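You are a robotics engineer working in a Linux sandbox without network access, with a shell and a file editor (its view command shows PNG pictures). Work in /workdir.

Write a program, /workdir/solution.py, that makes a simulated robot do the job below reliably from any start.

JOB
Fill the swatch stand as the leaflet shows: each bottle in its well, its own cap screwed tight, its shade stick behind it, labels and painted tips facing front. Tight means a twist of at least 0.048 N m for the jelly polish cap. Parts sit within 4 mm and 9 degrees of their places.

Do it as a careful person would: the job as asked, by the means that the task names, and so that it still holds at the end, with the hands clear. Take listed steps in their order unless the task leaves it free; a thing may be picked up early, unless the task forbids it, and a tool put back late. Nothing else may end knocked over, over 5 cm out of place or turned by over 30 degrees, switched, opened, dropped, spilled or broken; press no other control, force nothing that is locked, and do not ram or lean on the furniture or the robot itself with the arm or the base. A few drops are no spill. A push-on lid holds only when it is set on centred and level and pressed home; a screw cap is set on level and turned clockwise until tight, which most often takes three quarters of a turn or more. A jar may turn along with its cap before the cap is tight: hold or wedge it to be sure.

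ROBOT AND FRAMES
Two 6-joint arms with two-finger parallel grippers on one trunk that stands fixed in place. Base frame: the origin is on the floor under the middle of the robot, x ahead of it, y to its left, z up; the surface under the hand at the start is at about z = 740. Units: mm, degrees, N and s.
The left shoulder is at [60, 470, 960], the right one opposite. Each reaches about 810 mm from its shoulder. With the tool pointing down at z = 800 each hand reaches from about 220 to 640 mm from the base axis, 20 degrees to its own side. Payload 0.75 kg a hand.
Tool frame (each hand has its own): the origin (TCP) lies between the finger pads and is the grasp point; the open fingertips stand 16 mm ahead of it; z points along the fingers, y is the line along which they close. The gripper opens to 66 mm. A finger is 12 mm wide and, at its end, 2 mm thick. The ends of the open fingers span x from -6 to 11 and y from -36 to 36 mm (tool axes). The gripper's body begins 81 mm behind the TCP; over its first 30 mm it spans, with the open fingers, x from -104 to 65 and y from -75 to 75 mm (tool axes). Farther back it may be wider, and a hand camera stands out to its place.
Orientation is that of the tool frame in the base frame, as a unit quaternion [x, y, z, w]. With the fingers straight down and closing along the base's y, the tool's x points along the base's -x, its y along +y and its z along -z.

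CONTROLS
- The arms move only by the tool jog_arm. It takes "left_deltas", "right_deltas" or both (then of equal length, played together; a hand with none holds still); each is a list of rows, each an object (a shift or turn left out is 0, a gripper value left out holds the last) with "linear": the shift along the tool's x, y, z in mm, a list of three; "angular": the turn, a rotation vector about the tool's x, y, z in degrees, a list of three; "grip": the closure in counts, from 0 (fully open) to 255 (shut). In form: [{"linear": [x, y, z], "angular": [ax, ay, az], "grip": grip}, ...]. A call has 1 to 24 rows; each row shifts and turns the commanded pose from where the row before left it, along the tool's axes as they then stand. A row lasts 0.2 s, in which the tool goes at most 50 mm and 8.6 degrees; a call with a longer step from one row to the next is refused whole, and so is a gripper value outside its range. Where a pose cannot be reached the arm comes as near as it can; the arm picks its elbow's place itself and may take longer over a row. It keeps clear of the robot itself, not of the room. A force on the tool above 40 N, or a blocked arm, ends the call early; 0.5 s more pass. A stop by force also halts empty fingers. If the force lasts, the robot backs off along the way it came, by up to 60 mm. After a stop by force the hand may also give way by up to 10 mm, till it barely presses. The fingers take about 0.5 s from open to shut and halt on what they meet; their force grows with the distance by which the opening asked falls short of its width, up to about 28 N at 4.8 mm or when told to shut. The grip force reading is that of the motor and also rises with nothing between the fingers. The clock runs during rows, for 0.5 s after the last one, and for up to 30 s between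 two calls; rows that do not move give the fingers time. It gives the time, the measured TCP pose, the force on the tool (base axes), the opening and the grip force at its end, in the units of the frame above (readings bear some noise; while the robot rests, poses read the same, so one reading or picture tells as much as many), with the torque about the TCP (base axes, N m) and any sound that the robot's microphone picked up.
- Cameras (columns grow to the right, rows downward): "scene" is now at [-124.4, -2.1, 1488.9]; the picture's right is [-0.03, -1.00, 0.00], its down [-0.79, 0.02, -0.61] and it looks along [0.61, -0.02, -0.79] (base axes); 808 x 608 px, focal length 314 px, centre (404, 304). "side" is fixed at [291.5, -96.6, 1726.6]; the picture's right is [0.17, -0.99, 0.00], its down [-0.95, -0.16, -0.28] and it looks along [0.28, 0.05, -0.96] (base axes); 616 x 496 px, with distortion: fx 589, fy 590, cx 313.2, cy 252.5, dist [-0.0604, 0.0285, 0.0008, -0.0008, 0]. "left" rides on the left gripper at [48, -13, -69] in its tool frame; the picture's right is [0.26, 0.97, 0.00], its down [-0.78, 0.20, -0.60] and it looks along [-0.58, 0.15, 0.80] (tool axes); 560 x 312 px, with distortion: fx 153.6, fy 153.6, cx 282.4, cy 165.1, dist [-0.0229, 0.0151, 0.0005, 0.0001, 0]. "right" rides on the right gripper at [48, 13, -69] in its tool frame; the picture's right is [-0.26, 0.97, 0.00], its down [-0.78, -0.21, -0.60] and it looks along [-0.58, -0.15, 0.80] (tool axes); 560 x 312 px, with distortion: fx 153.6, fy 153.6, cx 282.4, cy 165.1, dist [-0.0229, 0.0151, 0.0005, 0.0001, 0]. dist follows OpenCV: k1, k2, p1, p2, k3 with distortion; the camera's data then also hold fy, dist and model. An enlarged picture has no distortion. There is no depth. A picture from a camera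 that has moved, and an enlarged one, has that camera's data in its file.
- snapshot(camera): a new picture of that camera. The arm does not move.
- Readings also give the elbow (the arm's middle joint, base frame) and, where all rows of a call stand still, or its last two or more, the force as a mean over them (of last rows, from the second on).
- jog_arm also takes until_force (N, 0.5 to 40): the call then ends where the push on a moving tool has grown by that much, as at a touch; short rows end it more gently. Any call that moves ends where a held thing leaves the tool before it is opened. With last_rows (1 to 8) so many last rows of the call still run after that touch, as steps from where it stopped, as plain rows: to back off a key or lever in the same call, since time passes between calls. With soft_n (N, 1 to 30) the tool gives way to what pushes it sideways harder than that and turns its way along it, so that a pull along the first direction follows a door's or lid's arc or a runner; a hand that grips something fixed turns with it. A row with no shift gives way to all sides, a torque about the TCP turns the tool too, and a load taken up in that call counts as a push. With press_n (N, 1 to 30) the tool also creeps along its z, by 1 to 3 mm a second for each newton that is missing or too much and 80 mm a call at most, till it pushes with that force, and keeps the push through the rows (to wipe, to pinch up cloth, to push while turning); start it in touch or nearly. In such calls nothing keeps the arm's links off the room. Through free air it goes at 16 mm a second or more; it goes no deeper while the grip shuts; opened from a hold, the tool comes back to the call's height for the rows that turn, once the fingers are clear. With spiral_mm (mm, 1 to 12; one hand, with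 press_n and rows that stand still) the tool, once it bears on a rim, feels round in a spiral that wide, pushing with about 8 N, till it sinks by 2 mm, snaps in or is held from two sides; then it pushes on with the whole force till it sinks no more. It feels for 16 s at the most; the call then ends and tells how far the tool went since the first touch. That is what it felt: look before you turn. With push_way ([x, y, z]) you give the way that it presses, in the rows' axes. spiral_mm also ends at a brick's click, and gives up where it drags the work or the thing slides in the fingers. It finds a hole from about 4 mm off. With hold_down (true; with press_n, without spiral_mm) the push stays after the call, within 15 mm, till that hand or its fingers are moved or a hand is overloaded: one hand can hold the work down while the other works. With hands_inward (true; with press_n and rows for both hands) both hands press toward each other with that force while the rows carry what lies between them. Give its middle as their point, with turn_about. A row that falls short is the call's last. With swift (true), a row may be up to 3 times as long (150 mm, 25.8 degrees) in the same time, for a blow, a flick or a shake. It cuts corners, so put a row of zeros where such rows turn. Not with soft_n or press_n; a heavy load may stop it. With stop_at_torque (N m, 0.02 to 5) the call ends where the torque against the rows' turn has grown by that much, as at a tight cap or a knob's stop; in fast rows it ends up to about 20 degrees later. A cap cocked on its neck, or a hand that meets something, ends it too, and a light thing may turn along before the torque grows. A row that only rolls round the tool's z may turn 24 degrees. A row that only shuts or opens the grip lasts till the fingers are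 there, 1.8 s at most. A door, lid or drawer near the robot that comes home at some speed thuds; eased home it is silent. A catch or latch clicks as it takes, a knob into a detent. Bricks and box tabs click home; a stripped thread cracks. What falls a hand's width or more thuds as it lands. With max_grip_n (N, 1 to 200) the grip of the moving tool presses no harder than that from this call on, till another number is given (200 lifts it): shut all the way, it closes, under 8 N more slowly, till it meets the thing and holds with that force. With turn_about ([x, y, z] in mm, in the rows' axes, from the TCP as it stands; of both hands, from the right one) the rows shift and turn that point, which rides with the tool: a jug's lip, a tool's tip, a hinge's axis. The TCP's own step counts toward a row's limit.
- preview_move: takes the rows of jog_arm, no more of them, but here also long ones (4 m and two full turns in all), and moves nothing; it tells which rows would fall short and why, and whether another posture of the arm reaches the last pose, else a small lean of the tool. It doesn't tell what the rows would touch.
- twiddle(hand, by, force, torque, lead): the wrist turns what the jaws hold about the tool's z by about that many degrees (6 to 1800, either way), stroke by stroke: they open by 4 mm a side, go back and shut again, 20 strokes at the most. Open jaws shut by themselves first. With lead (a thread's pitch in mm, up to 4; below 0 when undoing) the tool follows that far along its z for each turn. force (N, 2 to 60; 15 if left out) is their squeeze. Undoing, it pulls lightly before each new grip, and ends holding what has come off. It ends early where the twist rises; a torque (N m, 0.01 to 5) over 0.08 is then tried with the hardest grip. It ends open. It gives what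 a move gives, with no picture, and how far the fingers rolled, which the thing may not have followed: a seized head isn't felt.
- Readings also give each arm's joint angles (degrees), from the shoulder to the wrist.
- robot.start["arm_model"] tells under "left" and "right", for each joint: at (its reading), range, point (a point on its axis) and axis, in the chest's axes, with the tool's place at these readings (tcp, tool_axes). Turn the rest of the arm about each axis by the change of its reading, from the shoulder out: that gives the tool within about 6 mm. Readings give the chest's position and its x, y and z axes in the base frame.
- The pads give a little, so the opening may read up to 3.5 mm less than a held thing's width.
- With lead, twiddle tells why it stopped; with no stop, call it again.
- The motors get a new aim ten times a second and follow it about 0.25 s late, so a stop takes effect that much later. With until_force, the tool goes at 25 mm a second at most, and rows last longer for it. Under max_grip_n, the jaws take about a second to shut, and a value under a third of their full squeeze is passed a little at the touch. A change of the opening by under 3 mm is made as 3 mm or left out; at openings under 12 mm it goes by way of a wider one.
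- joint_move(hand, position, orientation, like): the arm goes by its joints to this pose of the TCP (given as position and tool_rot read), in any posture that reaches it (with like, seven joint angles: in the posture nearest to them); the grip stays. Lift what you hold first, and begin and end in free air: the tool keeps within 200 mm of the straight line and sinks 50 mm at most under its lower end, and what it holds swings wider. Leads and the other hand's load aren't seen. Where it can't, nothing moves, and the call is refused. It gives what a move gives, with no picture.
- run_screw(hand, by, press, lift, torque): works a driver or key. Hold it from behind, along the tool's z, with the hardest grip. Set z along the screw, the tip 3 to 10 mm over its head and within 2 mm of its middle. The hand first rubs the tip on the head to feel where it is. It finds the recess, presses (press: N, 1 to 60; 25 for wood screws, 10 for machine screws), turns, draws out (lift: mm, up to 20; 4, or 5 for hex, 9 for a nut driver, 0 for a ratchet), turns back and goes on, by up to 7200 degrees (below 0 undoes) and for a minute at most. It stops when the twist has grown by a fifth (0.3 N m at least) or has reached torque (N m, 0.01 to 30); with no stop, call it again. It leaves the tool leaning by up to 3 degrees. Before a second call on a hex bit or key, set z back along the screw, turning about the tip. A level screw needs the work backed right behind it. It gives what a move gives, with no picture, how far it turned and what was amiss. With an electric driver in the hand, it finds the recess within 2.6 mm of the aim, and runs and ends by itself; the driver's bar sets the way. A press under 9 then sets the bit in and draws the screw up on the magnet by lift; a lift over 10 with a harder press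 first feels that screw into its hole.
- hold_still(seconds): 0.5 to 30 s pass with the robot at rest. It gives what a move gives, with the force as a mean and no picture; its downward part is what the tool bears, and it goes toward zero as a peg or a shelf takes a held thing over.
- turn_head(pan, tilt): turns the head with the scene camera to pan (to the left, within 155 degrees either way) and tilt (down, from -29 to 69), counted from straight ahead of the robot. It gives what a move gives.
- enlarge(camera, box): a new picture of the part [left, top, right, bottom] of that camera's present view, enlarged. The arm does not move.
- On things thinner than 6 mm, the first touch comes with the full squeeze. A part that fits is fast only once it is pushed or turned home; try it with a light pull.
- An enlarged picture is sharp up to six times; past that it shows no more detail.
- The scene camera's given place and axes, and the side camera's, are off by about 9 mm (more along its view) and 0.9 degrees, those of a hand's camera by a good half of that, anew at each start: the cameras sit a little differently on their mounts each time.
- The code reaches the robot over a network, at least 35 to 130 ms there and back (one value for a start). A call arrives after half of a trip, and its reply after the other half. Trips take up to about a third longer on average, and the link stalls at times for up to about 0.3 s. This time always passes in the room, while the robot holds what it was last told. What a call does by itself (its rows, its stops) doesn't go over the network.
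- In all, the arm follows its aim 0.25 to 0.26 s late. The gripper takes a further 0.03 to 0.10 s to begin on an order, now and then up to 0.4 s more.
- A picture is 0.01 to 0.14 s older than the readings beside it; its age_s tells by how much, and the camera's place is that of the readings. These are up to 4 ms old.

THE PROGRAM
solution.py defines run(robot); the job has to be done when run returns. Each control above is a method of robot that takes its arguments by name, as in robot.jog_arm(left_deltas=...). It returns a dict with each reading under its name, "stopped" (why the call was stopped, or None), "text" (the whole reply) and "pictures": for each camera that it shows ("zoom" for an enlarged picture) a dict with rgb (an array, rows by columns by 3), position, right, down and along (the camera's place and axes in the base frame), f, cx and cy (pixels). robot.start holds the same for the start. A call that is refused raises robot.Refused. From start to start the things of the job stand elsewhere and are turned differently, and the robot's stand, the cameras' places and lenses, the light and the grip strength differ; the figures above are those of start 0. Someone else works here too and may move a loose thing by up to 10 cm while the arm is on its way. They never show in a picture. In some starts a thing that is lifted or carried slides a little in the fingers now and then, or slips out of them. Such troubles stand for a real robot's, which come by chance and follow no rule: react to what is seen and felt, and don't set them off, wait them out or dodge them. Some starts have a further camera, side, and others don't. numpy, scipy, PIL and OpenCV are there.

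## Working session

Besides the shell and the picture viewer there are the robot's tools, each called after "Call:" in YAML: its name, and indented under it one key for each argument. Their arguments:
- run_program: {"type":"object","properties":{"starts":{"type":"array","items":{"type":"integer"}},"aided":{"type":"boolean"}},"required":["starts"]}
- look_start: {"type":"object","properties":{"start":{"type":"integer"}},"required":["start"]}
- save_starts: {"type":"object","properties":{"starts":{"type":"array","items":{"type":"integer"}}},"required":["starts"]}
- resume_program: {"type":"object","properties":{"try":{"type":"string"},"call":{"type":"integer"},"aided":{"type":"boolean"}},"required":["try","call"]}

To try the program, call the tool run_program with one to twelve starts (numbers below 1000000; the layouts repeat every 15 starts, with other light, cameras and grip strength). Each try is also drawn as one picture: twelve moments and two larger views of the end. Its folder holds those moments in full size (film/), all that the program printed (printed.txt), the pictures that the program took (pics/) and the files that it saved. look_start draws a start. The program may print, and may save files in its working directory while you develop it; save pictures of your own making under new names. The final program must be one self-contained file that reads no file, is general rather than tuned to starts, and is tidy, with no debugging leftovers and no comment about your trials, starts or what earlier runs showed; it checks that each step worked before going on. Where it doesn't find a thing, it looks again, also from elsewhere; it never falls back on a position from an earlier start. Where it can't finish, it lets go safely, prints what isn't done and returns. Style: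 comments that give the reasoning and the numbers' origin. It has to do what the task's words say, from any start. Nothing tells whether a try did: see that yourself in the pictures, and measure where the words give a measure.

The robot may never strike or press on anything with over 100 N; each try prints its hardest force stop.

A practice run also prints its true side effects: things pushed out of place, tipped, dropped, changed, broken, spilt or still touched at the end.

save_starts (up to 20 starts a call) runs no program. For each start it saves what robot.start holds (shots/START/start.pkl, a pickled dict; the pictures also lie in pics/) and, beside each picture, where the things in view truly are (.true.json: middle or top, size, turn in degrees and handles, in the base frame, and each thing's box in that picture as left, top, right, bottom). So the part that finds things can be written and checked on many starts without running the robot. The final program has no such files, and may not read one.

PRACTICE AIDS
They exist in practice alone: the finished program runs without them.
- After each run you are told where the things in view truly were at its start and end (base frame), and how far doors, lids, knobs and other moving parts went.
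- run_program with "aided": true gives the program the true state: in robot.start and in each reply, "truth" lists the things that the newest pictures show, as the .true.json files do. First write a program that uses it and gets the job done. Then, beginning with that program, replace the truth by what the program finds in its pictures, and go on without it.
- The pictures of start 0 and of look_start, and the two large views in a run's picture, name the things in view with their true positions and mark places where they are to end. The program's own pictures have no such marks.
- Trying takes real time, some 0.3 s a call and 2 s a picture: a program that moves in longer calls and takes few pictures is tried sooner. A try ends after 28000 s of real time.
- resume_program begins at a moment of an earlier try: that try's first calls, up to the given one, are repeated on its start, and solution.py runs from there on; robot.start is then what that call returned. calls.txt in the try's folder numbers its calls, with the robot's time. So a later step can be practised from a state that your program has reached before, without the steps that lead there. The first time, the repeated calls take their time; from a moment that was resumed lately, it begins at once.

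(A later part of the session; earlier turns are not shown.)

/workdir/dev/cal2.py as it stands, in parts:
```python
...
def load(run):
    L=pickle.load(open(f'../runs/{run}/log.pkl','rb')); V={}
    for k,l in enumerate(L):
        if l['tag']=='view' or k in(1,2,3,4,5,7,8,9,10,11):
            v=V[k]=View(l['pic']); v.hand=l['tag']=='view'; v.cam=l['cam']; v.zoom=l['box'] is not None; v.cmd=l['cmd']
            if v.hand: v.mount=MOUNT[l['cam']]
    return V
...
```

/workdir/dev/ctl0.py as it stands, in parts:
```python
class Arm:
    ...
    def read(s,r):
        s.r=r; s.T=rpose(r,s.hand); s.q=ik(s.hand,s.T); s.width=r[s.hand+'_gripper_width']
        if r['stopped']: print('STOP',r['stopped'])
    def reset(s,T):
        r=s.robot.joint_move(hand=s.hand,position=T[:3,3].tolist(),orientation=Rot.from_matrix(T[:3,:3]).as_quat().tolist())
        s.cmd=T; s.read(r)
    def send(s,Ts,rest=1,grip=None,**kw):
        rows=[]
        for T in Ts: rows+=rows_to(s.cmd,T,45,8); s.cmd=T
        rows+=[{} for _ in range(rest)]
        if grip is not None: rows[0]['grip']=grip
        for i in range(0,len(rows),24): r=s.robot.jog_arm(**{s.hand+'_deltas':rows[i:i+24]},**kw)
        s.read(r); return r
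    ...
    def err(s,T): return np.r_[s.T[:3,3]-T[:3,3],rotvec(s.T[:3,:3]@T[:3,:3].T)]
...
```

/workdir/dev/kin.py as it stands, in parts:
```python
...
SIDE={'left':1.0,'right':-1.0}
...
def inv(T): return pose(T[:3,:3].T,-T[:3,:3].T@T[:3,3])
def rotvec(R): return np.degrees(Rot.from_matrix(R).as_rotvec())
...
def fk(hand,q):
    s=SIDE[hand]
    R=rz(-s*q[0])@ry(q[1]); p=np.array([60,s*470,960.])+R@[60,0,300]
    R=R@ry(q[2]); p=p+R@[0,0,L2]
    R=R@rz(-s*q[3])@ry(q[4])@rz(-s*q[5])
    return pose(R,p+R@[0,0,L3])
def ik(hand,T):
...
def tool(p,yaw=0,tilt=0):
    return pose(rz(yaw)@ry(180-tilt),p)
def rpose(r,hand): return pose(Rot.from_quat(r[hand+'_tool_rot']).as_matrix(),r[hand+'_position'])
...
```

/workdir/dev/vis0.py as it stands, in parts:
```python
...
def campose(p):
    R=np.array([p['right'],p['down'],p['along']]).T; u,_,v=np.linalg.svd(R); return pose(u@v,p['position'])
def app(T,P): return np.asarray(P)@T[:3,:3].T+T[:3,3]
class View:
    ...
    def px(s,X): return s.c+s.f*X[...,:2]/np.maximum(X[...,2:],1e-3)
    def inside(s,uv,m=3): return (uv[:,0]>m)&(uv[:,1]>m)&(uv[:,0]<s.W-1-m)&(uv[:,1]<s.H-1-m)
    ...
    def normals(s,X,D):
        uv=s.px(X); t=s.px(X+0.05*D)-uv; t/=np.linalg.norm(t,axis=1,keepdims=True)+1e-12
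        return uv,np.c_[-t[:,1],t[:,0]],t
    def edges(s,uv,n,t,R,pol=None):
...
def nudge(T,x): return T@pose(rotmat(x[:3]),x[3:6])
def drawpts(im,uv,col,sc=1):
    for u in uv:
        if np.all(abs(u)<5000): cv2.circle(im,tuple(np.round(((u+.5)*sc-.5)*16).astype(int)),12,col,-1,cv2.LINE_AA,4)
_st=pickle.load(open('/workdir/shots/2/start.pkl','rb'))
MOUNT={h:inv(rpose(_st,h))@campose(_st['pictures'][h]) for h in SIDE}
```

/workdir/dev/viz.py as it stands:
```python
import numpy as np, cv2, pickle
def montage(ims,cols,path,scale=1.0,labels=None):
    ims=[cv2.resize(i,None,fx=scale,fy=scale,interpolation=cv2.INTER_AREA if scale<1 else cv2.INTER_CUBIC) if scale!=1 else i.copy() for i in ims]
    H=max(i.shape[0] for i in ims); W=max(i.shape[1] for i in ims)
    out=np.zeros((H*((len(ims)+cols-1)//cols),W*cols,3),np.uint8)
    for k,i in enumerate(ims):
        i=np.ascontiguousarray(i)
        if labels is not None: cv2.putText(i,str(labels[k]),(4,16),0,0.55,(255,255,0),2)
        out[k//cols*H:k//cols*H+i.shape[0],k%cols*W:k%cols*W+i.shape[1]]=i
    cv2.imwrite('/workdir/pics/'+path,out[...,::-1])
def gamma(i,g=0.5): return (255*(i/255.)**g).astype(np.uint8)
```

```bash
cd /workdir/dev; python -c "
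from kin import *
np.set_printoptions(precision=2,suppress=True,linewidth=200)
L=pickle.load(open('../runs/008_start2/log.pkl','rb'))
P=tool([520,67,900],0,42); q0=ik('left',P)
def jac(h,q):
    T=fk(h,q); return np.array([np.r_[(U[:3,3]-T[:3,3])/1000,np.radians(rotvec(U[:3,:3]@T[:3,:3].T))]/np.radians(.01) for U in (fk(h,q+.01*e) for e in np.eye(6))]).T
J=jac('left',q0)
X=np.array([qr-qc for tag,t,qc,q,qr,T,F,M in L]); Y=np.array([np.r_[F,M] for tag,t,qc,q,qr,T,F,M in L]); Z=Y@J
A=np.c_[X,np.ones(len(X))]
for Y_ in (Y,Z):
  B=np.linalg.lstsq(A,Y_,rcond=None)[0]; print(B.T); print((Y_-A@B).std(0),Y_.std(0))
for k in range(0,50): print(L[k][0][:8].ljust(8),X[k].round(1),Y[k])
"
```

```text
[[ 3.7   1.33 -5.23  0.21 -6.03  1.21 -0.95]
 [-7.03 -1.53  5.31  0.96  7.11  0.03  0.87]
 [ 0.78 -1.1  -1.85 -0.31 -0.89 -0.17  0.29]
 [ 0.15 -0.01 -0.16  0.06 -0.1   0.03 -0.03]
 [ 0.08 -0.01  0.    0.03 -0.05  0.04  0.01]
 [ 0.08 -0.02 -0.17  0.03 -0.12  0.01 -0.02]]
[1.01 1.21 0.54 0.05 0.03 0.05] [1.97 2.43 0.99 0.05 0.04 0.05]
[[ 1.67  0.18 -0.17 -0.56 -0.72 -0.52  0.  ]
 [-0.78  0.53  1.44  0.29  0.99  0.11 -0.12]
 [-2.09 -0.12  2.43  0.33  2.58 -0.07  0.2 ]
 [-0.19  0.02  0.56 -0.03  0.43 -0.1   0.06]
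 [-1.35 -0.33  1.08  0.26  1.48  0.01  0.16]
 [-0.04 -0.   -0.02 -0.01 -0.02 -0.01  0.01]]
[0.31 0.35 0.45 0.1  0.22 0.02] [0.43 0.54 0.69 0.13 0.49 0.02]
start    [-0.1 -0.4  0.4  0.3  0.   0. ] [-3.1   4.8   0.4  -0.07  0.02 -0.05]
zero     [-0.1 -0.4  0.3  0.3  0.   0. ] [-3.3   3.6   0.3  -0.08  0.01 -0.03]
zero     [-0.1 -0.4  0.3  0.3  0.   0. ] [-4.    3.5  -0.4  -0.08  0.01 -0.08]
zero     [-0.1 -0.4  0.3  0.3  0.   0. ] [-2.3   3.8  -0.6  -0.08  0.04 -0.08]
zero     [-0.1 -0.3  0.2  0.3  0.1  0. ] [-3.5   3.4   0.   -0.05  0.06 -0.04]
zero     [-0.1 -0.3  0.2  0.3  0.1  0. ] [-2.    3.5   0.2  -0.03  0.01 -0.07]
j1 0.02  [-0.1 -0.2  0.1  0.3  0.1  0. ] [-4.2   5.1  -0.9  -0.07 -0.02 -0.07]
j1 0.02  [-0.1 -0.2 -0.   0.3  0.1  0. ] [-3.1   5.2   0.5  -0.09 -0.01 -0.07]
j1 0.02  [-0.1 -0.2 -0.   0.3  0.1  0. ] [-3.5   4.4  -0.1  -0.07 -0.02 -0.06]
j1 0.02  [-0.1 -0.1 -0.   0.3  0.1  0. ] [-3.3   4.2  -0.1  -0.02 -0.02 -0.05]
j1 0.02  [-0.1 -0.2 -0.1  0.3  0.1  0. ] [-2.5   3.5  -0.1  -0.05  0.01 -0.04]
j1 0.02  [-0.  -0.2 -0.1  0.3  0.1  0.1] [-1.2   2.5   0.6  -0.06 -0.02 -0.02]
j1 0.02  [-0.  -0.2 -0.1  0.3  0.1  0.1] [-1.7   2.8   0.8  -0.03  0.02  0.01]
j1 0.02  [-0.  -0.2 -0.1  0.3  0.1  0.1] [-1.1   1.3   1.1   0.    0.01 -0.01]
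j1 0.02  [-0.  -0.2 -0.1  0.2  0.1  0.1] [-0.9   1.7   0.7  -0.04  0.01  0.  ]
j1 0.02  [-0.  -0.3 -0.2  0.4  0.2 -0.3] [-2.    2.    0.7   0.04 -0.04  0.  ]
j1 0.02  [-0.  -0.3 -0.2  0.4  0.2 -0.3] [-2.2   2.6   0.9   0.03  0.    0.  ]
j1 0.02  [-0.  -0.2 -0.2  0.4  0.2 -0.3] [-1.6   1.7   0.    0.04  0.01 -0.02]
j1 0.02  [-0.  -0.2 -0.2  0.4  0.1 -0.3] [ 0.2  -0.1   1.7   0.07  0.    0.08]
j1 0.02  [-0.  -0.2 -0.2  0.4  0.1 -0.3] [ 0.8  -0.6   1.6   0.05  0.    0.08]
j1 0.02  [-0.  -0.3 -0.1  0.4  0.1 -0.3] [-0.1  -0.3   0.8   0.05  0.04  0.07]
j1 0.15  [-0.  -0.4 -0.1  0.4  0.  -0.2] [ 0.7  -1.    1.2   0.05  0.06  0.07]
j1 0.15  [-0.  -0.2 -0.1  0.4  0.4 -0.2] [-2.8   4.4   0.8  -0.11 -0.04 -0.05]
j1 0.15  [-0.  -0.3 -0.2  0.4  0.4 -0.2] [-2.7   2.2   0.7  -0.05  0.01 -0.02]
j1 0.15  [-0.  -0.3 -0.2  0.3  0.4 -0.2] [-2.9   1.6   0.7   0.03  0.04  0.05]
j1 0.15  [-0.  -0.3 -0.2  0.1  0.3  0.2] [-0.1   0.4   1.5   0.07  0.04  0.07]
j1 0.15  [-0.  -0.5 -0.2  0.   0.   0.4] [ 1.7  -0.9   1.5   0.07  0.06  0.08]
j1 0.15  [-0.  -0.5 -0.1 -0.1  0.   0.3] [-0.8   0.9   1.8  -0.02  0.04  0.03]
j1 0.15  [ 0.1 -0.5 -0.1 -0.2  0.   0.3] [-0.8   0.2   1.2   0.06  0.06  0.04]
j1 0.15  [ 0.1 -0.2 -0.2  0.3  0.5 -0.3] [-3.8   4.4   0.6  -0.07 -0.04 -0.09]
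j1 0.15  [ 0.1 -0.2 -0.3  0.3  0.5 -0.3] [-2.2   4.5   0.9  -0.04  0.   -0.02]
j1 0.15  [ 0.1 -0.3 -0.3  0.3  0.5 -0.3] [-1.    2.1   0.5   0.06  0.05  0.01]
j1 0.15  [ 0.1 -0.3 -0.3  0.2  0.4  0. ] [-1.4   1.9  -0.4   0.04  0.04  0.06]
j1 0.15  [ 0.1 -0.4 -0.3  0.2  0.3 -0.1] [-0.8   0.5   1.    0.07  0.02  0.08]
j1 0.15  [ 0.1 -0.5 -0.3  0.2  0.2 -0.1] [-0.9   0.5   1.8   0.07  0.05  0.09]
j1 0.15  [ 0.1 -0.1 -0.3  0.2  0.4 -0.1] [-1.7   3.7  -0.7  -0.1  -0.04 -0.06]
j1 0.15  [ 0.1 -0.2 -0.3  0.1  0.4 -0.1] [-2.7   2.7   0.5   0.    0.02 -0.02]
j1 0.15  [ 0.1 -0.3 -0.3  0.   0.4  0.2] [-0.3   0.5   1.4   0.05  0.04  0.09]
j1 0.15  [ 0.1 -0.4 -0.3  0.   0.4  0.1] [-1.2   0.6   0.9   0.1   0.01  0.07]
j1 0.15  [ 0.1 -0.4 -0.3 -0.1  0.   0.2] [-0.3   0.6   1.    0.01  0.04  0.  ]
j1 0.15  [ 0.1 -0.3 -0.3 -0.2  0.2  0.3] [-0.7   0.4   1.4  -0.04 -0.01 -0.01]
j1 -0.15 [ 0.1 -0.1 -0.3 -0.2  0.2  0.3] [-1.3   2.    1.2  -0.08 -0.03 -0.04]
j1 -0.15 [ 0.1  0.  -0.3 -0.2  0.3  0.2] [-1.    1.4  -0.9  -0.05 -0.01 -0.08]
j1 -0.15 [ 0.1  0.2 -0.3 -0.1  0.5  0.1] [-2.1   2.2   0.9  -0.07 -0.03 -0.07]
j1 -0.15 [ 0.2  0.3 -0.3  0.   0.5  0.1] [-0.3   0.1   1.    0.06  0.02  0.06]
j1 -0.15 [ 0.2  0.6 -0.3  0.   0.4  0.3] [ 0.2  -1.   -0.2   0.05  0.02  0.03]
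j1 -0.15 [ 0.2  0.7 -0.3  0.   0.4  0.2] [-0.4  -0.2  -0.7  -0.01 -0.05 -0.05]
j1 -0.15 [ 0.2  0.9 -0.3  0.2  0.5 -0.1] [-1.7   1.2   0.1  -0.05 -0.01 -0.09]
j1 -0.15 [ 0.2  1.  -0.4  0.3  0.6 -0.3] [-1.4   1.3  -0.4  -0.06 -0.05 -0.06]
j1 -0.15 [ 0.2  1.1 -0.4  0.3  0.6  0. ] [ 0.    0.2  -1.2   0.01  0.    0.03]
```

```bash
cd /workdir/dev; cat > e6.py <<'EOF'
def run(robot):
    np.set_printoptions(precision=1,suppress=True,linewidth=200)
    f=open('out.txt','w'); P_=lambda *a:print(*a,file=f,flush=True)
    a=Arm(robot,'left'); a.read(robot.start); a.cmd=a.T
    P=tool([520,67,900],0,42); a.send([P],2); rng=np.random.default_rng(0)
    # learnt edges
    edge={1:np.array([-.1,-.4,-.7,-.2,-.3,-.4]),-1:np.array([.1,1.5,.2,.5,.4,.4])}
    def goto(T,n=8):
        qt=ik('left',T); out=[]
        for it in range(n):
            qc=ik('left',a.cmd); qr=ik('left',a.T); d=qt-qr
            act=abs(d)>np.array([.03,.03,.06,.25,.12,.4]); s=np.sign(d)
            e=np.where(s>0,edge[1],edge[-1]); mid=(edge[1]+edge[-1])/2
            qn=np.where(act,qt-e,qr-mid)
            a.send([fk('left',qc+(qn-qc)*.7),fk('left',qn)],1)
            r=ik('left',a.T)-qt
            for sg in (1,-1): edge[sg]+=np.where(act&(s==sg),.6*r,0)
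            E=a.err(T); out.append('%.1f'%np.linalg.norm(E[:3]))
            if np.linalg.norm(E[:3])<.5: break
        P_(' '.join(out),a.err(T),edge[1],edge[-1])
    for k in range(14):
        P=P.copy(); P[:3,3]+=rng.normal(size=3)*3; goto(P)
    P_('joint_move')
    for k in range(10):
        P=P.copy(); P[:3,3]+=rng.normal(size=3)*3; t=a.r['clock']; a.reset(P); P_(a.err(P),'%.1f'%(a.r['clock']-t),a.r['text'][:60] if k==0 else '')
        if k%3==0: a.send([],2); P_('   zero rows',a.err(P))
EOF
cat kin.py ctl0.py e6.py > ../solution.py
```

```text
(no output)
```

Call:
run_program:
  starts: [2]
  aided: true

```text
start 2: the program ran to its end; ended at 114 s after 95 calls; force stops 0; side effects: none; picture: runs/009_start2/film.png
truly, at the start (base frame, mm): jelly polish bottle middle [523.0, 187.0, 768.0], turned -90.0 degrees; shade stick middle [616.0, -243.0, 800.0], turned -90.0 degrees; jelly polish bottle middle [473.0, 142.0, 768.0], turned -90.0 degrees; shade stick middle [616.0, 190.0, 800.0], turned -90.0 degrees; jelly polish bottle middle [523.0, 232.0, 768.0], turned -90.0 degrees; shade stick middle [616.0, -329.0, 800.0], turned -90.0 degrees; jelly polish bottle middle [473.0, 232.0, 768.0], turned -90.0 degrees; shade stick middle [616.0, 233.0, 800.0], turned -90.0 degrees; jelly polish bottle middle [523.0, 142.0, 768.0], turned -90.0 degrees; shade stick middle [616.0, 147.0, 800.0], turned -90.0 degrees; jelly polish bottle middle [473.0, 187.0, 768.0], turned -90.0 degrees; shade stick middle [616.0, -286.0, 800.0], turned -90.0 degrees; jelly polish cap middle [473.0, -328.0, 782.0], turned -90.0 degrees; jelly polish cap middle [523.0, -283.0, 782.0], turned -90.0 degrees; jelly polish cap middle [473.0, -238.0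, 782.0], turned -90.0 degrees; jelly polish cap middle [523.0, -328.0, 782.0], turned -90.0 degrees
truly, at the end (base frame, mm): jelly polish bottle middle [523.0, 187.0, 768.0], turned -90.0 degrees; shade stick middle [616.0, -243.0, 800.0], turned -90.0 degrees; jelly polish bottle middle [473.0, 142.0, 768.0], turned -90.0 degrees; shade stick middle [616.0, 190.0, 800.0], turned -90.0 degrees; jelly polish bottle middle [523.0, 232.0, 768.0], turned -90.0 degrees; shade stick middle [616.0, -329.0, 800.0], turned -90.0 degrees; jelly polish bottle middle [473.0, 232.0, 768.0], turned -90.0 degrees; shade stick middle [616.0, 233.0, 800.0], turned -90.0 degrees; jelly polish bottle middle [523.0, 142.0, 768.0], turned -90.0 degrees; shade stick middle [616.0, 147.0, 800.0], turned -90.0 degrees; jelly polish bottle middle [473.0, 187.0, 768.0], turned -90.0 degrees; shade stick middle [616.0, -286.0, 800.0], turned -90.0 degrees; jelly polish cap middle [473.0, -328.0, 782.0], turned -90.0 degrees; jelly polish cap middle [523.0, -283.0, 782.0], turned -90.0 degrees; jelly polish cap middle [473.0, -238.0, 782.0], turned -90.0 degrees; jelly polish cap middle [523.0, -328.0, 782.0], turned -90.0 degrees
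```

```bash
cd /workdir; cat runs/009_start2/out.txt
```

```text
1.0 0.4 [ 0.  -0.3 -0.2  0.3  0.2 -0.2] [-0.1 -0.4 -0.7 -0.  -0.3 -0.4] [0.1 1.5 0.2 0.3 0.4 0.4]
0.3 [-0.2  0.2  0.2  0.2  0.1 -0.2] [-0.1 -0.4 -0.7 -0.  -0.3 -0.4] [0.1 1.5 0.2 0.3 0.4 0.4]
2.4 3.2 2.2 1.2 1.1 0.8 0.7 0.5 [-0.1 -0.2  0.4 -0.1  0.2 -0. ] [-0.1 -0.4 -0.5 -0.2 -0.2 -0.4] [0.2 1.5 0.3 0.5 0.4 0.2]
1.9 2.4 1.2 0.7 1.0 0.5 1.7 0.5 [ 0.1  0.4 -0.3  0.   0.1 -0.1] [-0.1 -0.4 -0.4 -0.2 -0.1 -0.6] [0.2 1.8 0.3 0.6 0.2 0.1]
1.7 1.6 1.0 1.8 1.1 1.0 2.6 2.3 [-1.1  0.7 -1.9 -0.1  0.3 -0. ] [-0.1 -0.5 -0.6 -0.2 -0.1 -0.6] [0.1 2.  0.6 0.7 0.4 0.1]
3.3 0.8 1.8 1.7 0.7 1.1 0.4 [ 0.3 -0.1 -0.2 -0.1  0.1  0.3] [-0.2 -0.4 -0.3 -0.1  0.1 -0.6] [ 0.1  1.9  0.4  0.4  0.1 -0.1]
0.6 1.0 1.1 1.0 2.1 1.6 0.7 0.9 [ 0.6  0.3 -0.6  0.   0.1  0. ] [-0.1 -0.4 -0.2 -0.1  0.1 -0.2] [ 0.1  1.8  0.3  0.4  0.1 -0.1]
1.6 0.7 0.6 0.8 1.2 0.7 0.6 0.7 [-0.1 -0.6 -0.3 -0.   0.3  0.1] [-0.1 -0.4 -0.2 -0.1 -0.  -0.2] [0.1 1.8 0.3 0.5 0.  0. ]
1.1 0.7 1.0 0.4 [-0.1  0.4 -0.1 -0.2  0.2  0.3] [-0.1 -0.4 -0.3 -0.1  0.  -0.1] [0.1 1.8 0.3 0.5 0.3 0. ]
0.7 0.6 0.7 0.7 0.5 0.5 [-0.4  0.2 -0.  -0.2  0.1  0.2] [-0.2 -0.4 -0.4  0.   0.1 -0.1] [0.1 1.9 0.3 0.4 0.4 0. ]
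0.6 0.3 [ 0.1  0.1  0.2  0.2 -0.1 -0.2] [-0.1 -0.4 -0.4  0.   0.1 -0.1] [0.1 2.  0.3 0.3 0.4 0. ]
1.5 1.0 1.2 0.8 0.8 0.3 [-0.1 -0.2 -0.2 -0.1  0.1 -0. ] [-0.1 -0.4 -0.5  0.1  0.1 -0.2] [0.1 1.9 0.4 0.3 0.4 0. ]
0.6 1.7 1.2 0.4 [ 0.2  0.3  0.2 -0.1  0.1  0.2] [-0.1 -0.5 -0.6  0.1  0.3 -0.1] [0.1 1.9 0.3 0.4 0.4 0. ]
1.0 0.7 1.7 1.1 1.1 0.6 0.5 0.7 [ 0.4 -0.5  0.4 -0.1 -0.2 -0.1] [-0.1 -0.3 -0.5 -0.1 -0.1 -0.1] [0.1 1.9 0.4 0.4 0.4 0.2]
joint_move
[-1.9 -0.2 -3.9  0.3  0.2 -0.1] 0.9 clock: 102.0
left_position: [520.2, 61.7, 899.8]
left_tool_r
   zero rows [-1.9 -0.1 -5.1  0.4  0.3 -0.1]
[ -2.2   0.  -17.1   1.1   0.9  -0.1] 0.8 
[ -3.1   1.7 -19.2   1.4   1.3  -0.2] 0.9 
[ -0.4   2.4 -22.6   1.5   1.5  -0. ] 0.8 
   zero rows [ -0.6   2.5 -22.7   1.5   1.5  -0. ]
[ -1.2   2.8 -29.2   1.9   2.    0.1] 0.9 
[ -2.9   5.3 -25.3   1.7   1.8   0. ] 0.8 
[ -2.6   4.8 -24.7   1.8   1.7   0.1] 0.9 
   zero rows [ -2.4   4.4 -24.2   1.7   1.7   0. ]
[ -1.2   3.1 -23.2   1.7   1.7  -0.1] 0.8 
[ -3.6   1.7 -24.8   1.8   1.7   0.1] 0.9 
[ -0.7   3.5 -29.4   2.1   2.    0.1] 0.9 
   zero rows [ -1.4   3.3 -28.5   2.1   2.    0.1]
```

```bash
cd /workdir/dev; cat > fing.py <<'EOF'
from vis0 import *
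from viz import *
from scipy.optimize import least_squares
np.set_printoptions(precision=2,suppress=True,linewidth=200)
def finger(p,w,s):
    xa,xb,xa2,xb2,t0,t2,g0,g2,t3=p
    return np.array([[xa,g0,16],[xb,g0,16],[xa,g0+t0,16],[xb,g0+t0,16],[xa2,g2,-20],[xb2,g2,-20],[xa2,t2,-20],[xb2,t3,-20]])*[1,s,1]+[0,s*w/2,0]
D=[]
for st in (2,3,8,11):
    P,S=pickle.load(open(f'../runs/008_start{st}/fing.pkl','rb'))
    for h in SIDE:
        M=inv(rpose(S,h))@campose(S['pictures'][h])
        D.append(dict(st=st,h=h,M0=M,x=np.zeros(6),V=[(View(p['pic']),p['w']) for p in P if p['h']==h]))
        print(st,h,M[:3,3],rotvec(M[:3,:3]),S['pictures'][h]['f'])
def contour(v,M,p,w):
    out=[]
    for s in (1,-1):
        X=app(inv(M),finger(p,w,s)); i=cv2.convexHull(v.px(X).astype(np.float32),returnPoints=False)[:,0]
        for a,b in zip(i,np.roll(i,-1)):
            if a>3 and b>3: continue
            n=4 if max(a,b)<4 else 24
            out+=[(s,a,b,u) for u in (np.arange(n)+.5)/n*.8+.1]
    return np.array(out)
def pts(M,p,w,C):
    F={s:finger(p,w,s) for s in (1,-1)}; a=C[:,1].astype(int); b=C[:,2].astype(int); s=C[:,:1]>0
    A=np.where(s,F[1][a],F[-1][a]); B=np.where(s,F[1][b],F[-1][b]); Mi=inv(M)
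    return app(Mi,A+C[:,3:]*(B-A)),(B-A)/np.linalg.norm(B-A,axis=1,keepdims=True)@Mi[:3,:3].T
p=np.array([5,-4,22,-9,2,12,0,0,12.])
for R in (40,25,15,8,5,3,2,2):
    ms=[]
    for k,d in enumerate(D):
        M=nudge(d['M0'],d['x'])
        for v,w in d['V']:
            if w<10: continue
            C=contour(v,M,p,w); X,T=pts(M,p,w,C); uv,n,t=v.normals(X,T); ok=v.inside(uv,6)
            C,uv,n,t=C[ok],uv[ok],n[ok],t[ok]
            e,m=v.edges(uv,n,t,R,-np.ones(len(uv)))
            ms.append((k,v,w,C,uv+e[:,None]*n,n,(m>25)*1.))
    def res(z):
        p=z[:9]; x=z[9:].reshape(-1,6); r=[]
        for k,v,w,C,q,n,wt in ms: r.append(((v.px(pts(nudge(D[k]['M0'],x[k]),p,w,C)[0])-q)*n).sum(1)*wt)
        return np.r_[np.concatenate(r),(x/[.5,.5,.5,4,4,4]).ravel()*R/5*.5,(p[0]+p[1]-2)*R/5*.01,(p[8]-p[5])*.1]
    r=least_squares(res,np.r_[p,np.concatenate([d['x'] for d in D])],loss='cauchy',f_scale=R/5,max_nfev=12)
    p=r.x[:9]
    for k,d in enumerate(D): d['x']=r.x[9+6*k:15+6*k]
    print(R,p,np.median(abs(r.fun[r.fun!=0])),flush=True)
ims=[]
for d in D:
    print(d['st'],d['h'],d['x'])
for k,v,w,C,q,n,wt in ms[:6]+ms[-2:]:
    im=gamma(v.rgb,.6); drawpts(im,v.px(pts(nudge(D[k]['M0'],D[k]['x']),p,w,C)[0]),(0,255,0)); ims.append(im)
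montage(ims,2,'a.png')
EOF
time python fing.py
```

```text
2 left [ 48.45 -12.01 -68.84] [-31.23 -23.94  72.44] 153.6
2 right [ 47.41  13.41 -68.75] [-25.74 -33.34 100.81] 153.6
3 left [ 47.45 -12.37 -68.98] [-31.2  -24.01  72.45] 153.6
3 right [ 46.97  12.23 -69.12] [-25.71 -33.35 100.85] 153.6
8 left [ 48.54 -13.35 -68.92] [-31.2  -23.92  72.51] 153.6
8 right [ 48.42  13.51 -68.55] [-25.84 -33.39 100.77] 153.6
11 left [ 47.84 -12.   -69.08] [-31.1  -24.05  72.44] 153.6
11 right [ 47.    12.92 -69.05] [-25.63 -33.33 100.74] 153.6
40 [  7.29  -2.85  15.79 -13.16   4.83  30.02   0.07   2.52  12.07] 0.9547681821620704
25 [  7.4   -2.32  16.04 -15.93   0.71   7.71  -0.29   3.62   7.71] 0.2809348947077406
15 [  7.82  -2.14  15.96 -14.96   1.52  13.36  -0.12   3.45  13.36] 0.1242239568552359
8 [  7.96  -2.03  15.3  -14.79   1.61  16.7   -0.11   3.42  16.7 ] 0.1134897458599852
5 [  8.13  -1.86  15.13 -14.7    1.62  17.68  -0.11   3.42  17.68] 0.11285446163080912
3 [  8.5   -1.49  15.33 -14.5    1.63  17.71  -0.11   3.43  17.71] 0.11060911310664283
2 [  9.03  -0.94  15.66 -14.2    1.64  17.67  -0.12   3.44  17.67] 0.10617523685880888
2 [  9.03  -0.94  15.66 -14.21   1.64  17.67  -0.12   3.44  17.67] 0.10639618582114091
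2 left [ 0.32 -0.36  0.14 -0.05  2.47 -1.94]
2 right [ 0.8  -0.27  0.52 -2.9   5.36 -3.73]
3 left [ 0.24  0.33  0.32  1.72 -4.82 -5.32]
3 right [ 1.71 -0.32  0.17  0.55  1.63 -1.93]
8 left [ 0.99 -0.1   0.21  8.69  6.14 -8.52]
8 right [ 0.99 -0.22  0.27  1.78 -0.3   4.18]
11 left [ 0.29  0.29  0.75 -0.26 -2.3   8.  ]
11 right [  0.55  -0.3   -0.05   3.06   4.91 -13.24]
real	0m10.576s
user	0m15.837s
sys	0m0.213s
```

View /workdir/pics/a.png

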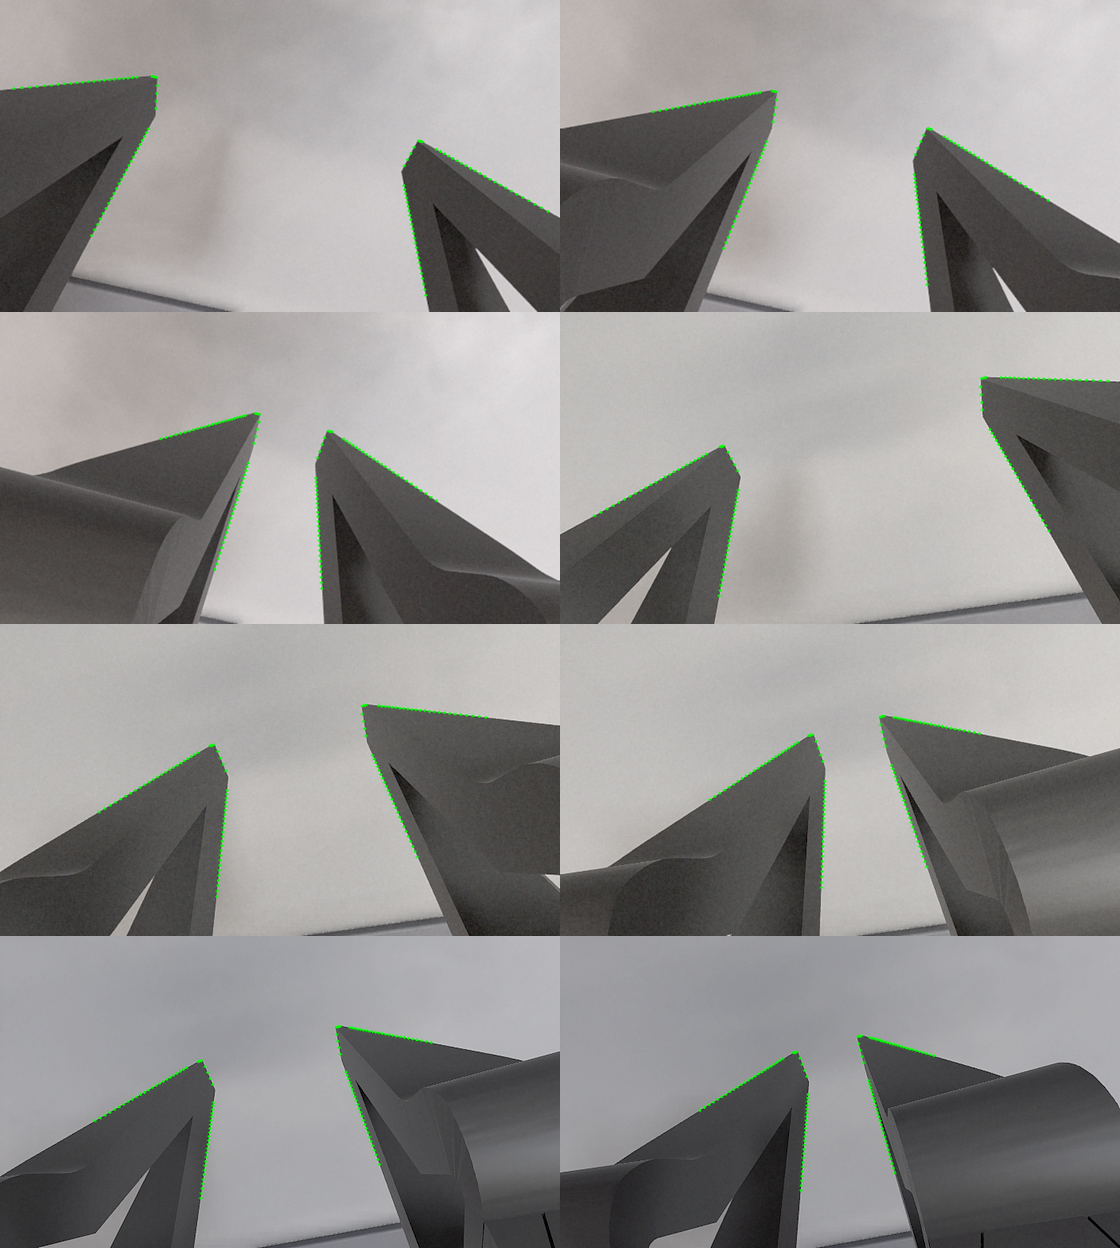

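```bash
cd /workdir/dev; sed -i 's/for R in (40,25,15,8,5,3,2,2):/for R in (40,25,15,8,5,3,2,2,2,2,2):/; s/(x\/\[.5,.5,.5,4,4,4\]).ravel()\*R\/5\*.5,/(x\/[.5,.5,.5,4,4,4]).ravel()*R\/5*.2,x.mean(0)[:2]*2,/; s/max_nfev=12/max_nfev=40/' fing.py; python fing.py | tail -10
python - <<'EOF'
import pickle,cv2,numpy as np
from viz import *
ims=[]
for s in range(15):
    S=pickle.load(open(f'../shots/{s}/start.pkl','rb')); p=S['pictures']['scene']
    d=np.array([540,-30,760])-p['position']; z=d@p['along']; u,v=p['cx']+p['f']*(d@p['right'])/z,p['cy']+p['f']*(d@p['down'])/z
    ims.append(cv2.getRectSubPix(p['rgb'],(420,220),(u,v)))
montage(ims,4,'a.png',1,range(15))
EOF
```

```text
2 [  9.67  -0.28  15.87 -14.08  -1.65  17.59   1.53   3.47  17.59] 0.10649859541580967
2 [  9.66  -0.29  15.86 -14.09  -1.65  17.6    1.53   3.47  17.6 ] 0.10662709513516122
2 left [ 0.99 -0.22  0.24 -0.16  3.11 -2.12]
2 right [ 1.47 -0.42  0.41 -2.78  6.01 -3.87]
3 left [ 0.92  0.47  0.43  1.61 -4.13 -5.57]
3 right [ 2.38 -0.47  0.06  0.66  2.26 -2.11]
8 left [ 1.66  0.05  0.31  8.55  6.87 -8.67]
8 right [ 1.67 -0.36  0.17  1.86  0.26  3.96]
11 left [ 0.97  0.44  0.86 -0.34 -1.78  7.77]
11 right [  1.22  -0.44  -0.16   3.2    5.67 -13.37]
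```

View /workdir/pics/a.png

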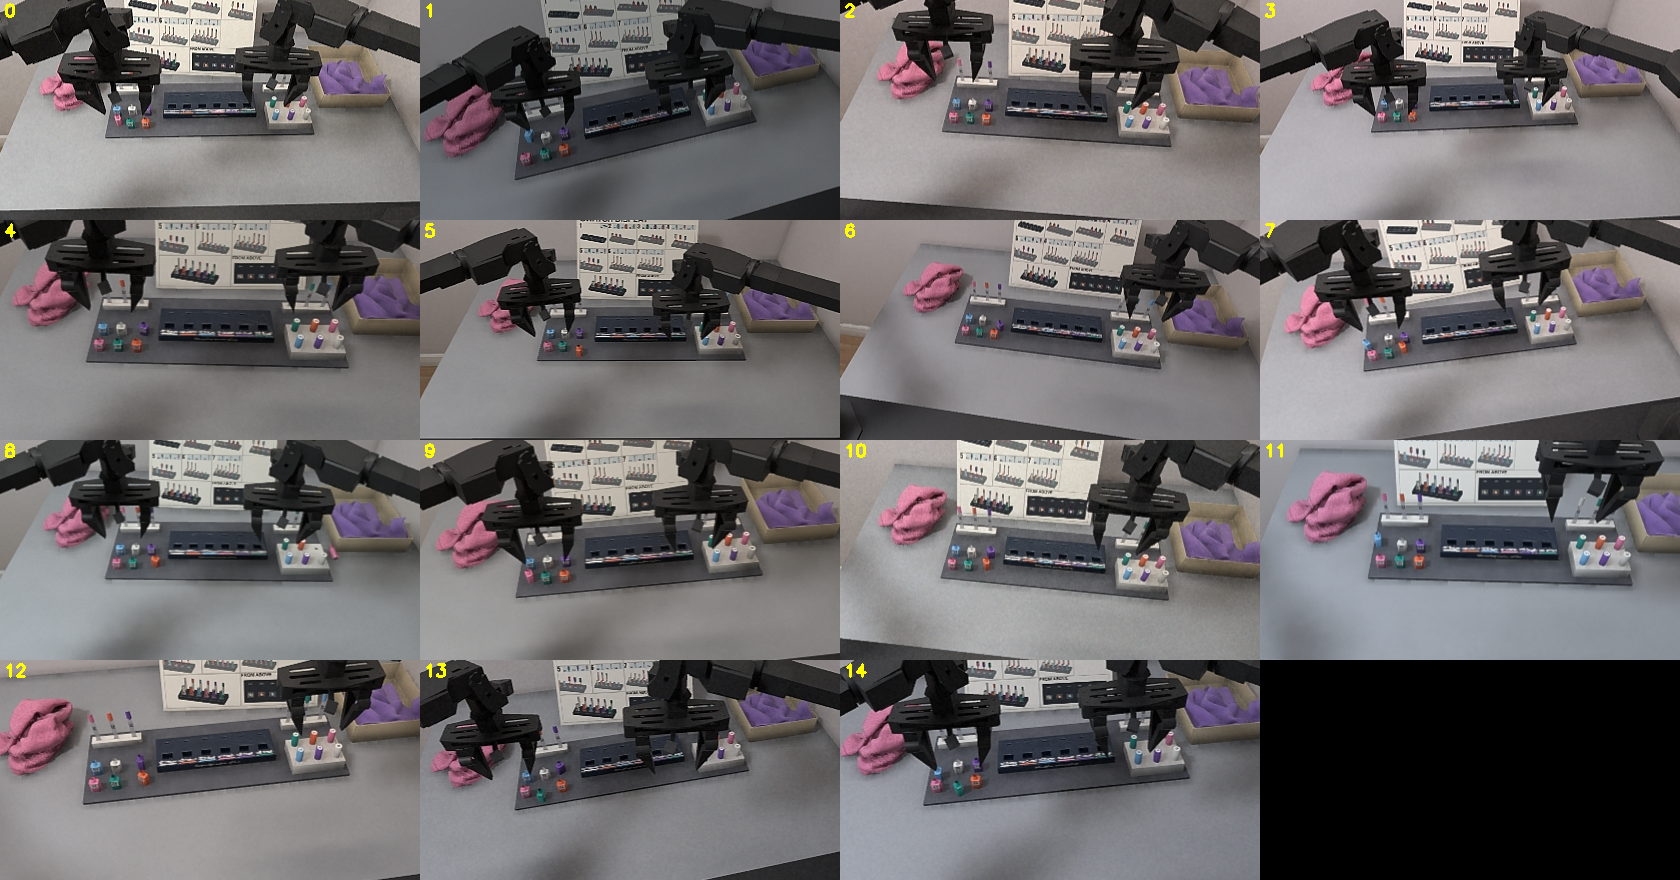

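```bash
cd /workdir/dev; python - <<'EOF'
from vis0 import *
np.set_printoptions(precision=2,suppress=True,linewidth=200)
for st in (2,3):
    P,S=pickle.load(open(f'../runs/008_start{st}/fing.pkl','rb'))
    for p in P:
        M=inv(rpose(p['r'],p['h']))@campose(p['pic']); print(p['h'],M[:3,3],rotvec(M[:3,:3]))
print(p['pic']['right'].tolist())
for j in S['arm_model']['left'] if isinstance(S['arm_model']['left'],list) else S['arm_model']['left'].items(): print(j)
c5=pickle.load(open('cal3.pkl','rb')); print(type(c5), [type(x) for x in c5])
EOF
python -c "
import pickle
from viz import *
L=pickle.load(open('../runs/005_start2/log.pkl','rb'))
V=[l for l in L if l['tag']=='view' and l['box']]
montage([gamma(V[k]['pic']['rgb'],.7)[::-1,::-1] for k in (1,2,10,11,16,17)],2,'a.png',1.4)
"
```

```text
left [ 48.71 -12.08 -68.34] [-31.23 -24.04  72.44]
left [ 48.62 -11.98 -68.37] [-31.23 -24.05  72.46]
left [ 48.35 -11.98 -68.82] [-31.13 -24.01  72.5 ]
left [ 48.44 -12.03 -68.77] [-31.23 -23.99  72.51]
right [ 47.2   13.47 -68.78] [-25.81 -33.3  100.87]
right [ 47.42  13.68 -69.23] [-25.72 -33.26 100.88]
right [ 47.52  13.58 -69.21] [-25.77 -33.24 100.89]
right [ 47.41  13.62 -68.8 ] [-25.75 -33.34 100.89]
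left [ 47.22 -12.1  -69.21] [-31.2  -24.03  72.39]
left [ 47.11 -12.24 -68.93] [-31.21 -24.08  72.44]
left [ 47.11 -12.29 -68.9 ] [-31.29 -24.04  72.46]
left [ 47.18 -12.19 -68.78] [-31.29 -24.04  72.45]
right [ 46.95  12.15 -68.98] [-25.75 -33.29 100.86]
right [ 46.59  12.22 -69.32] [-25.69 -33.29 100.72]
right [ 46.88  12.3  -69.34] [-25.72 -33.33 100.8 ]
right [ 46.88  12.2  -69.34] [-25.75 -33.33 100.79]
[0.2488, 0.967, -0.0547]
('at', [51.45, 14.66, 0.0, 77.93, 0.0, 88.25, 51.36])
('range', [[-175.0, 175.0], [-104.0, 70.0], [0.0, 0.0], [2.0, 178.0], [-175.0, 175.0], [-105.0, 126.0], [-175.0, 175.0]])
('point', [[60.0, 470.0, -48.0], [60.0, 470.0, 0.0], [60.0, 470.0, 0.0], [143.2, 365.6, 275.2], [267.7, 209.3, 266.1], [330.0, 131.2, 261.6], [329.0, 132.4, 156.9]])
('axis', [[0.0, 0.0, -1.0], [0.7821, 0.6232, 0.0], [0.0, 0.0, 0.0], [0.7821, 0.6232, 0.0], [-0.6225, 0.7813, 0.0451], [0.7821, 0.6232, 0.0], [0.0091, -0.0115, 0.9999]])
('slides', [False, False, False, False, False, False, False])
('tcp', [328.2, 133.5, 61.9])
('tool_axes', [[-1.0, 0.0007, 0.0083], [0.0008, 0.9999, 0.0114], [-0.0083, 0.0115, -0.9999]])
<class 'tuple'> [<class 'numpy.ndarray'>, <class 'list'>, <class 'dict'>]
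```

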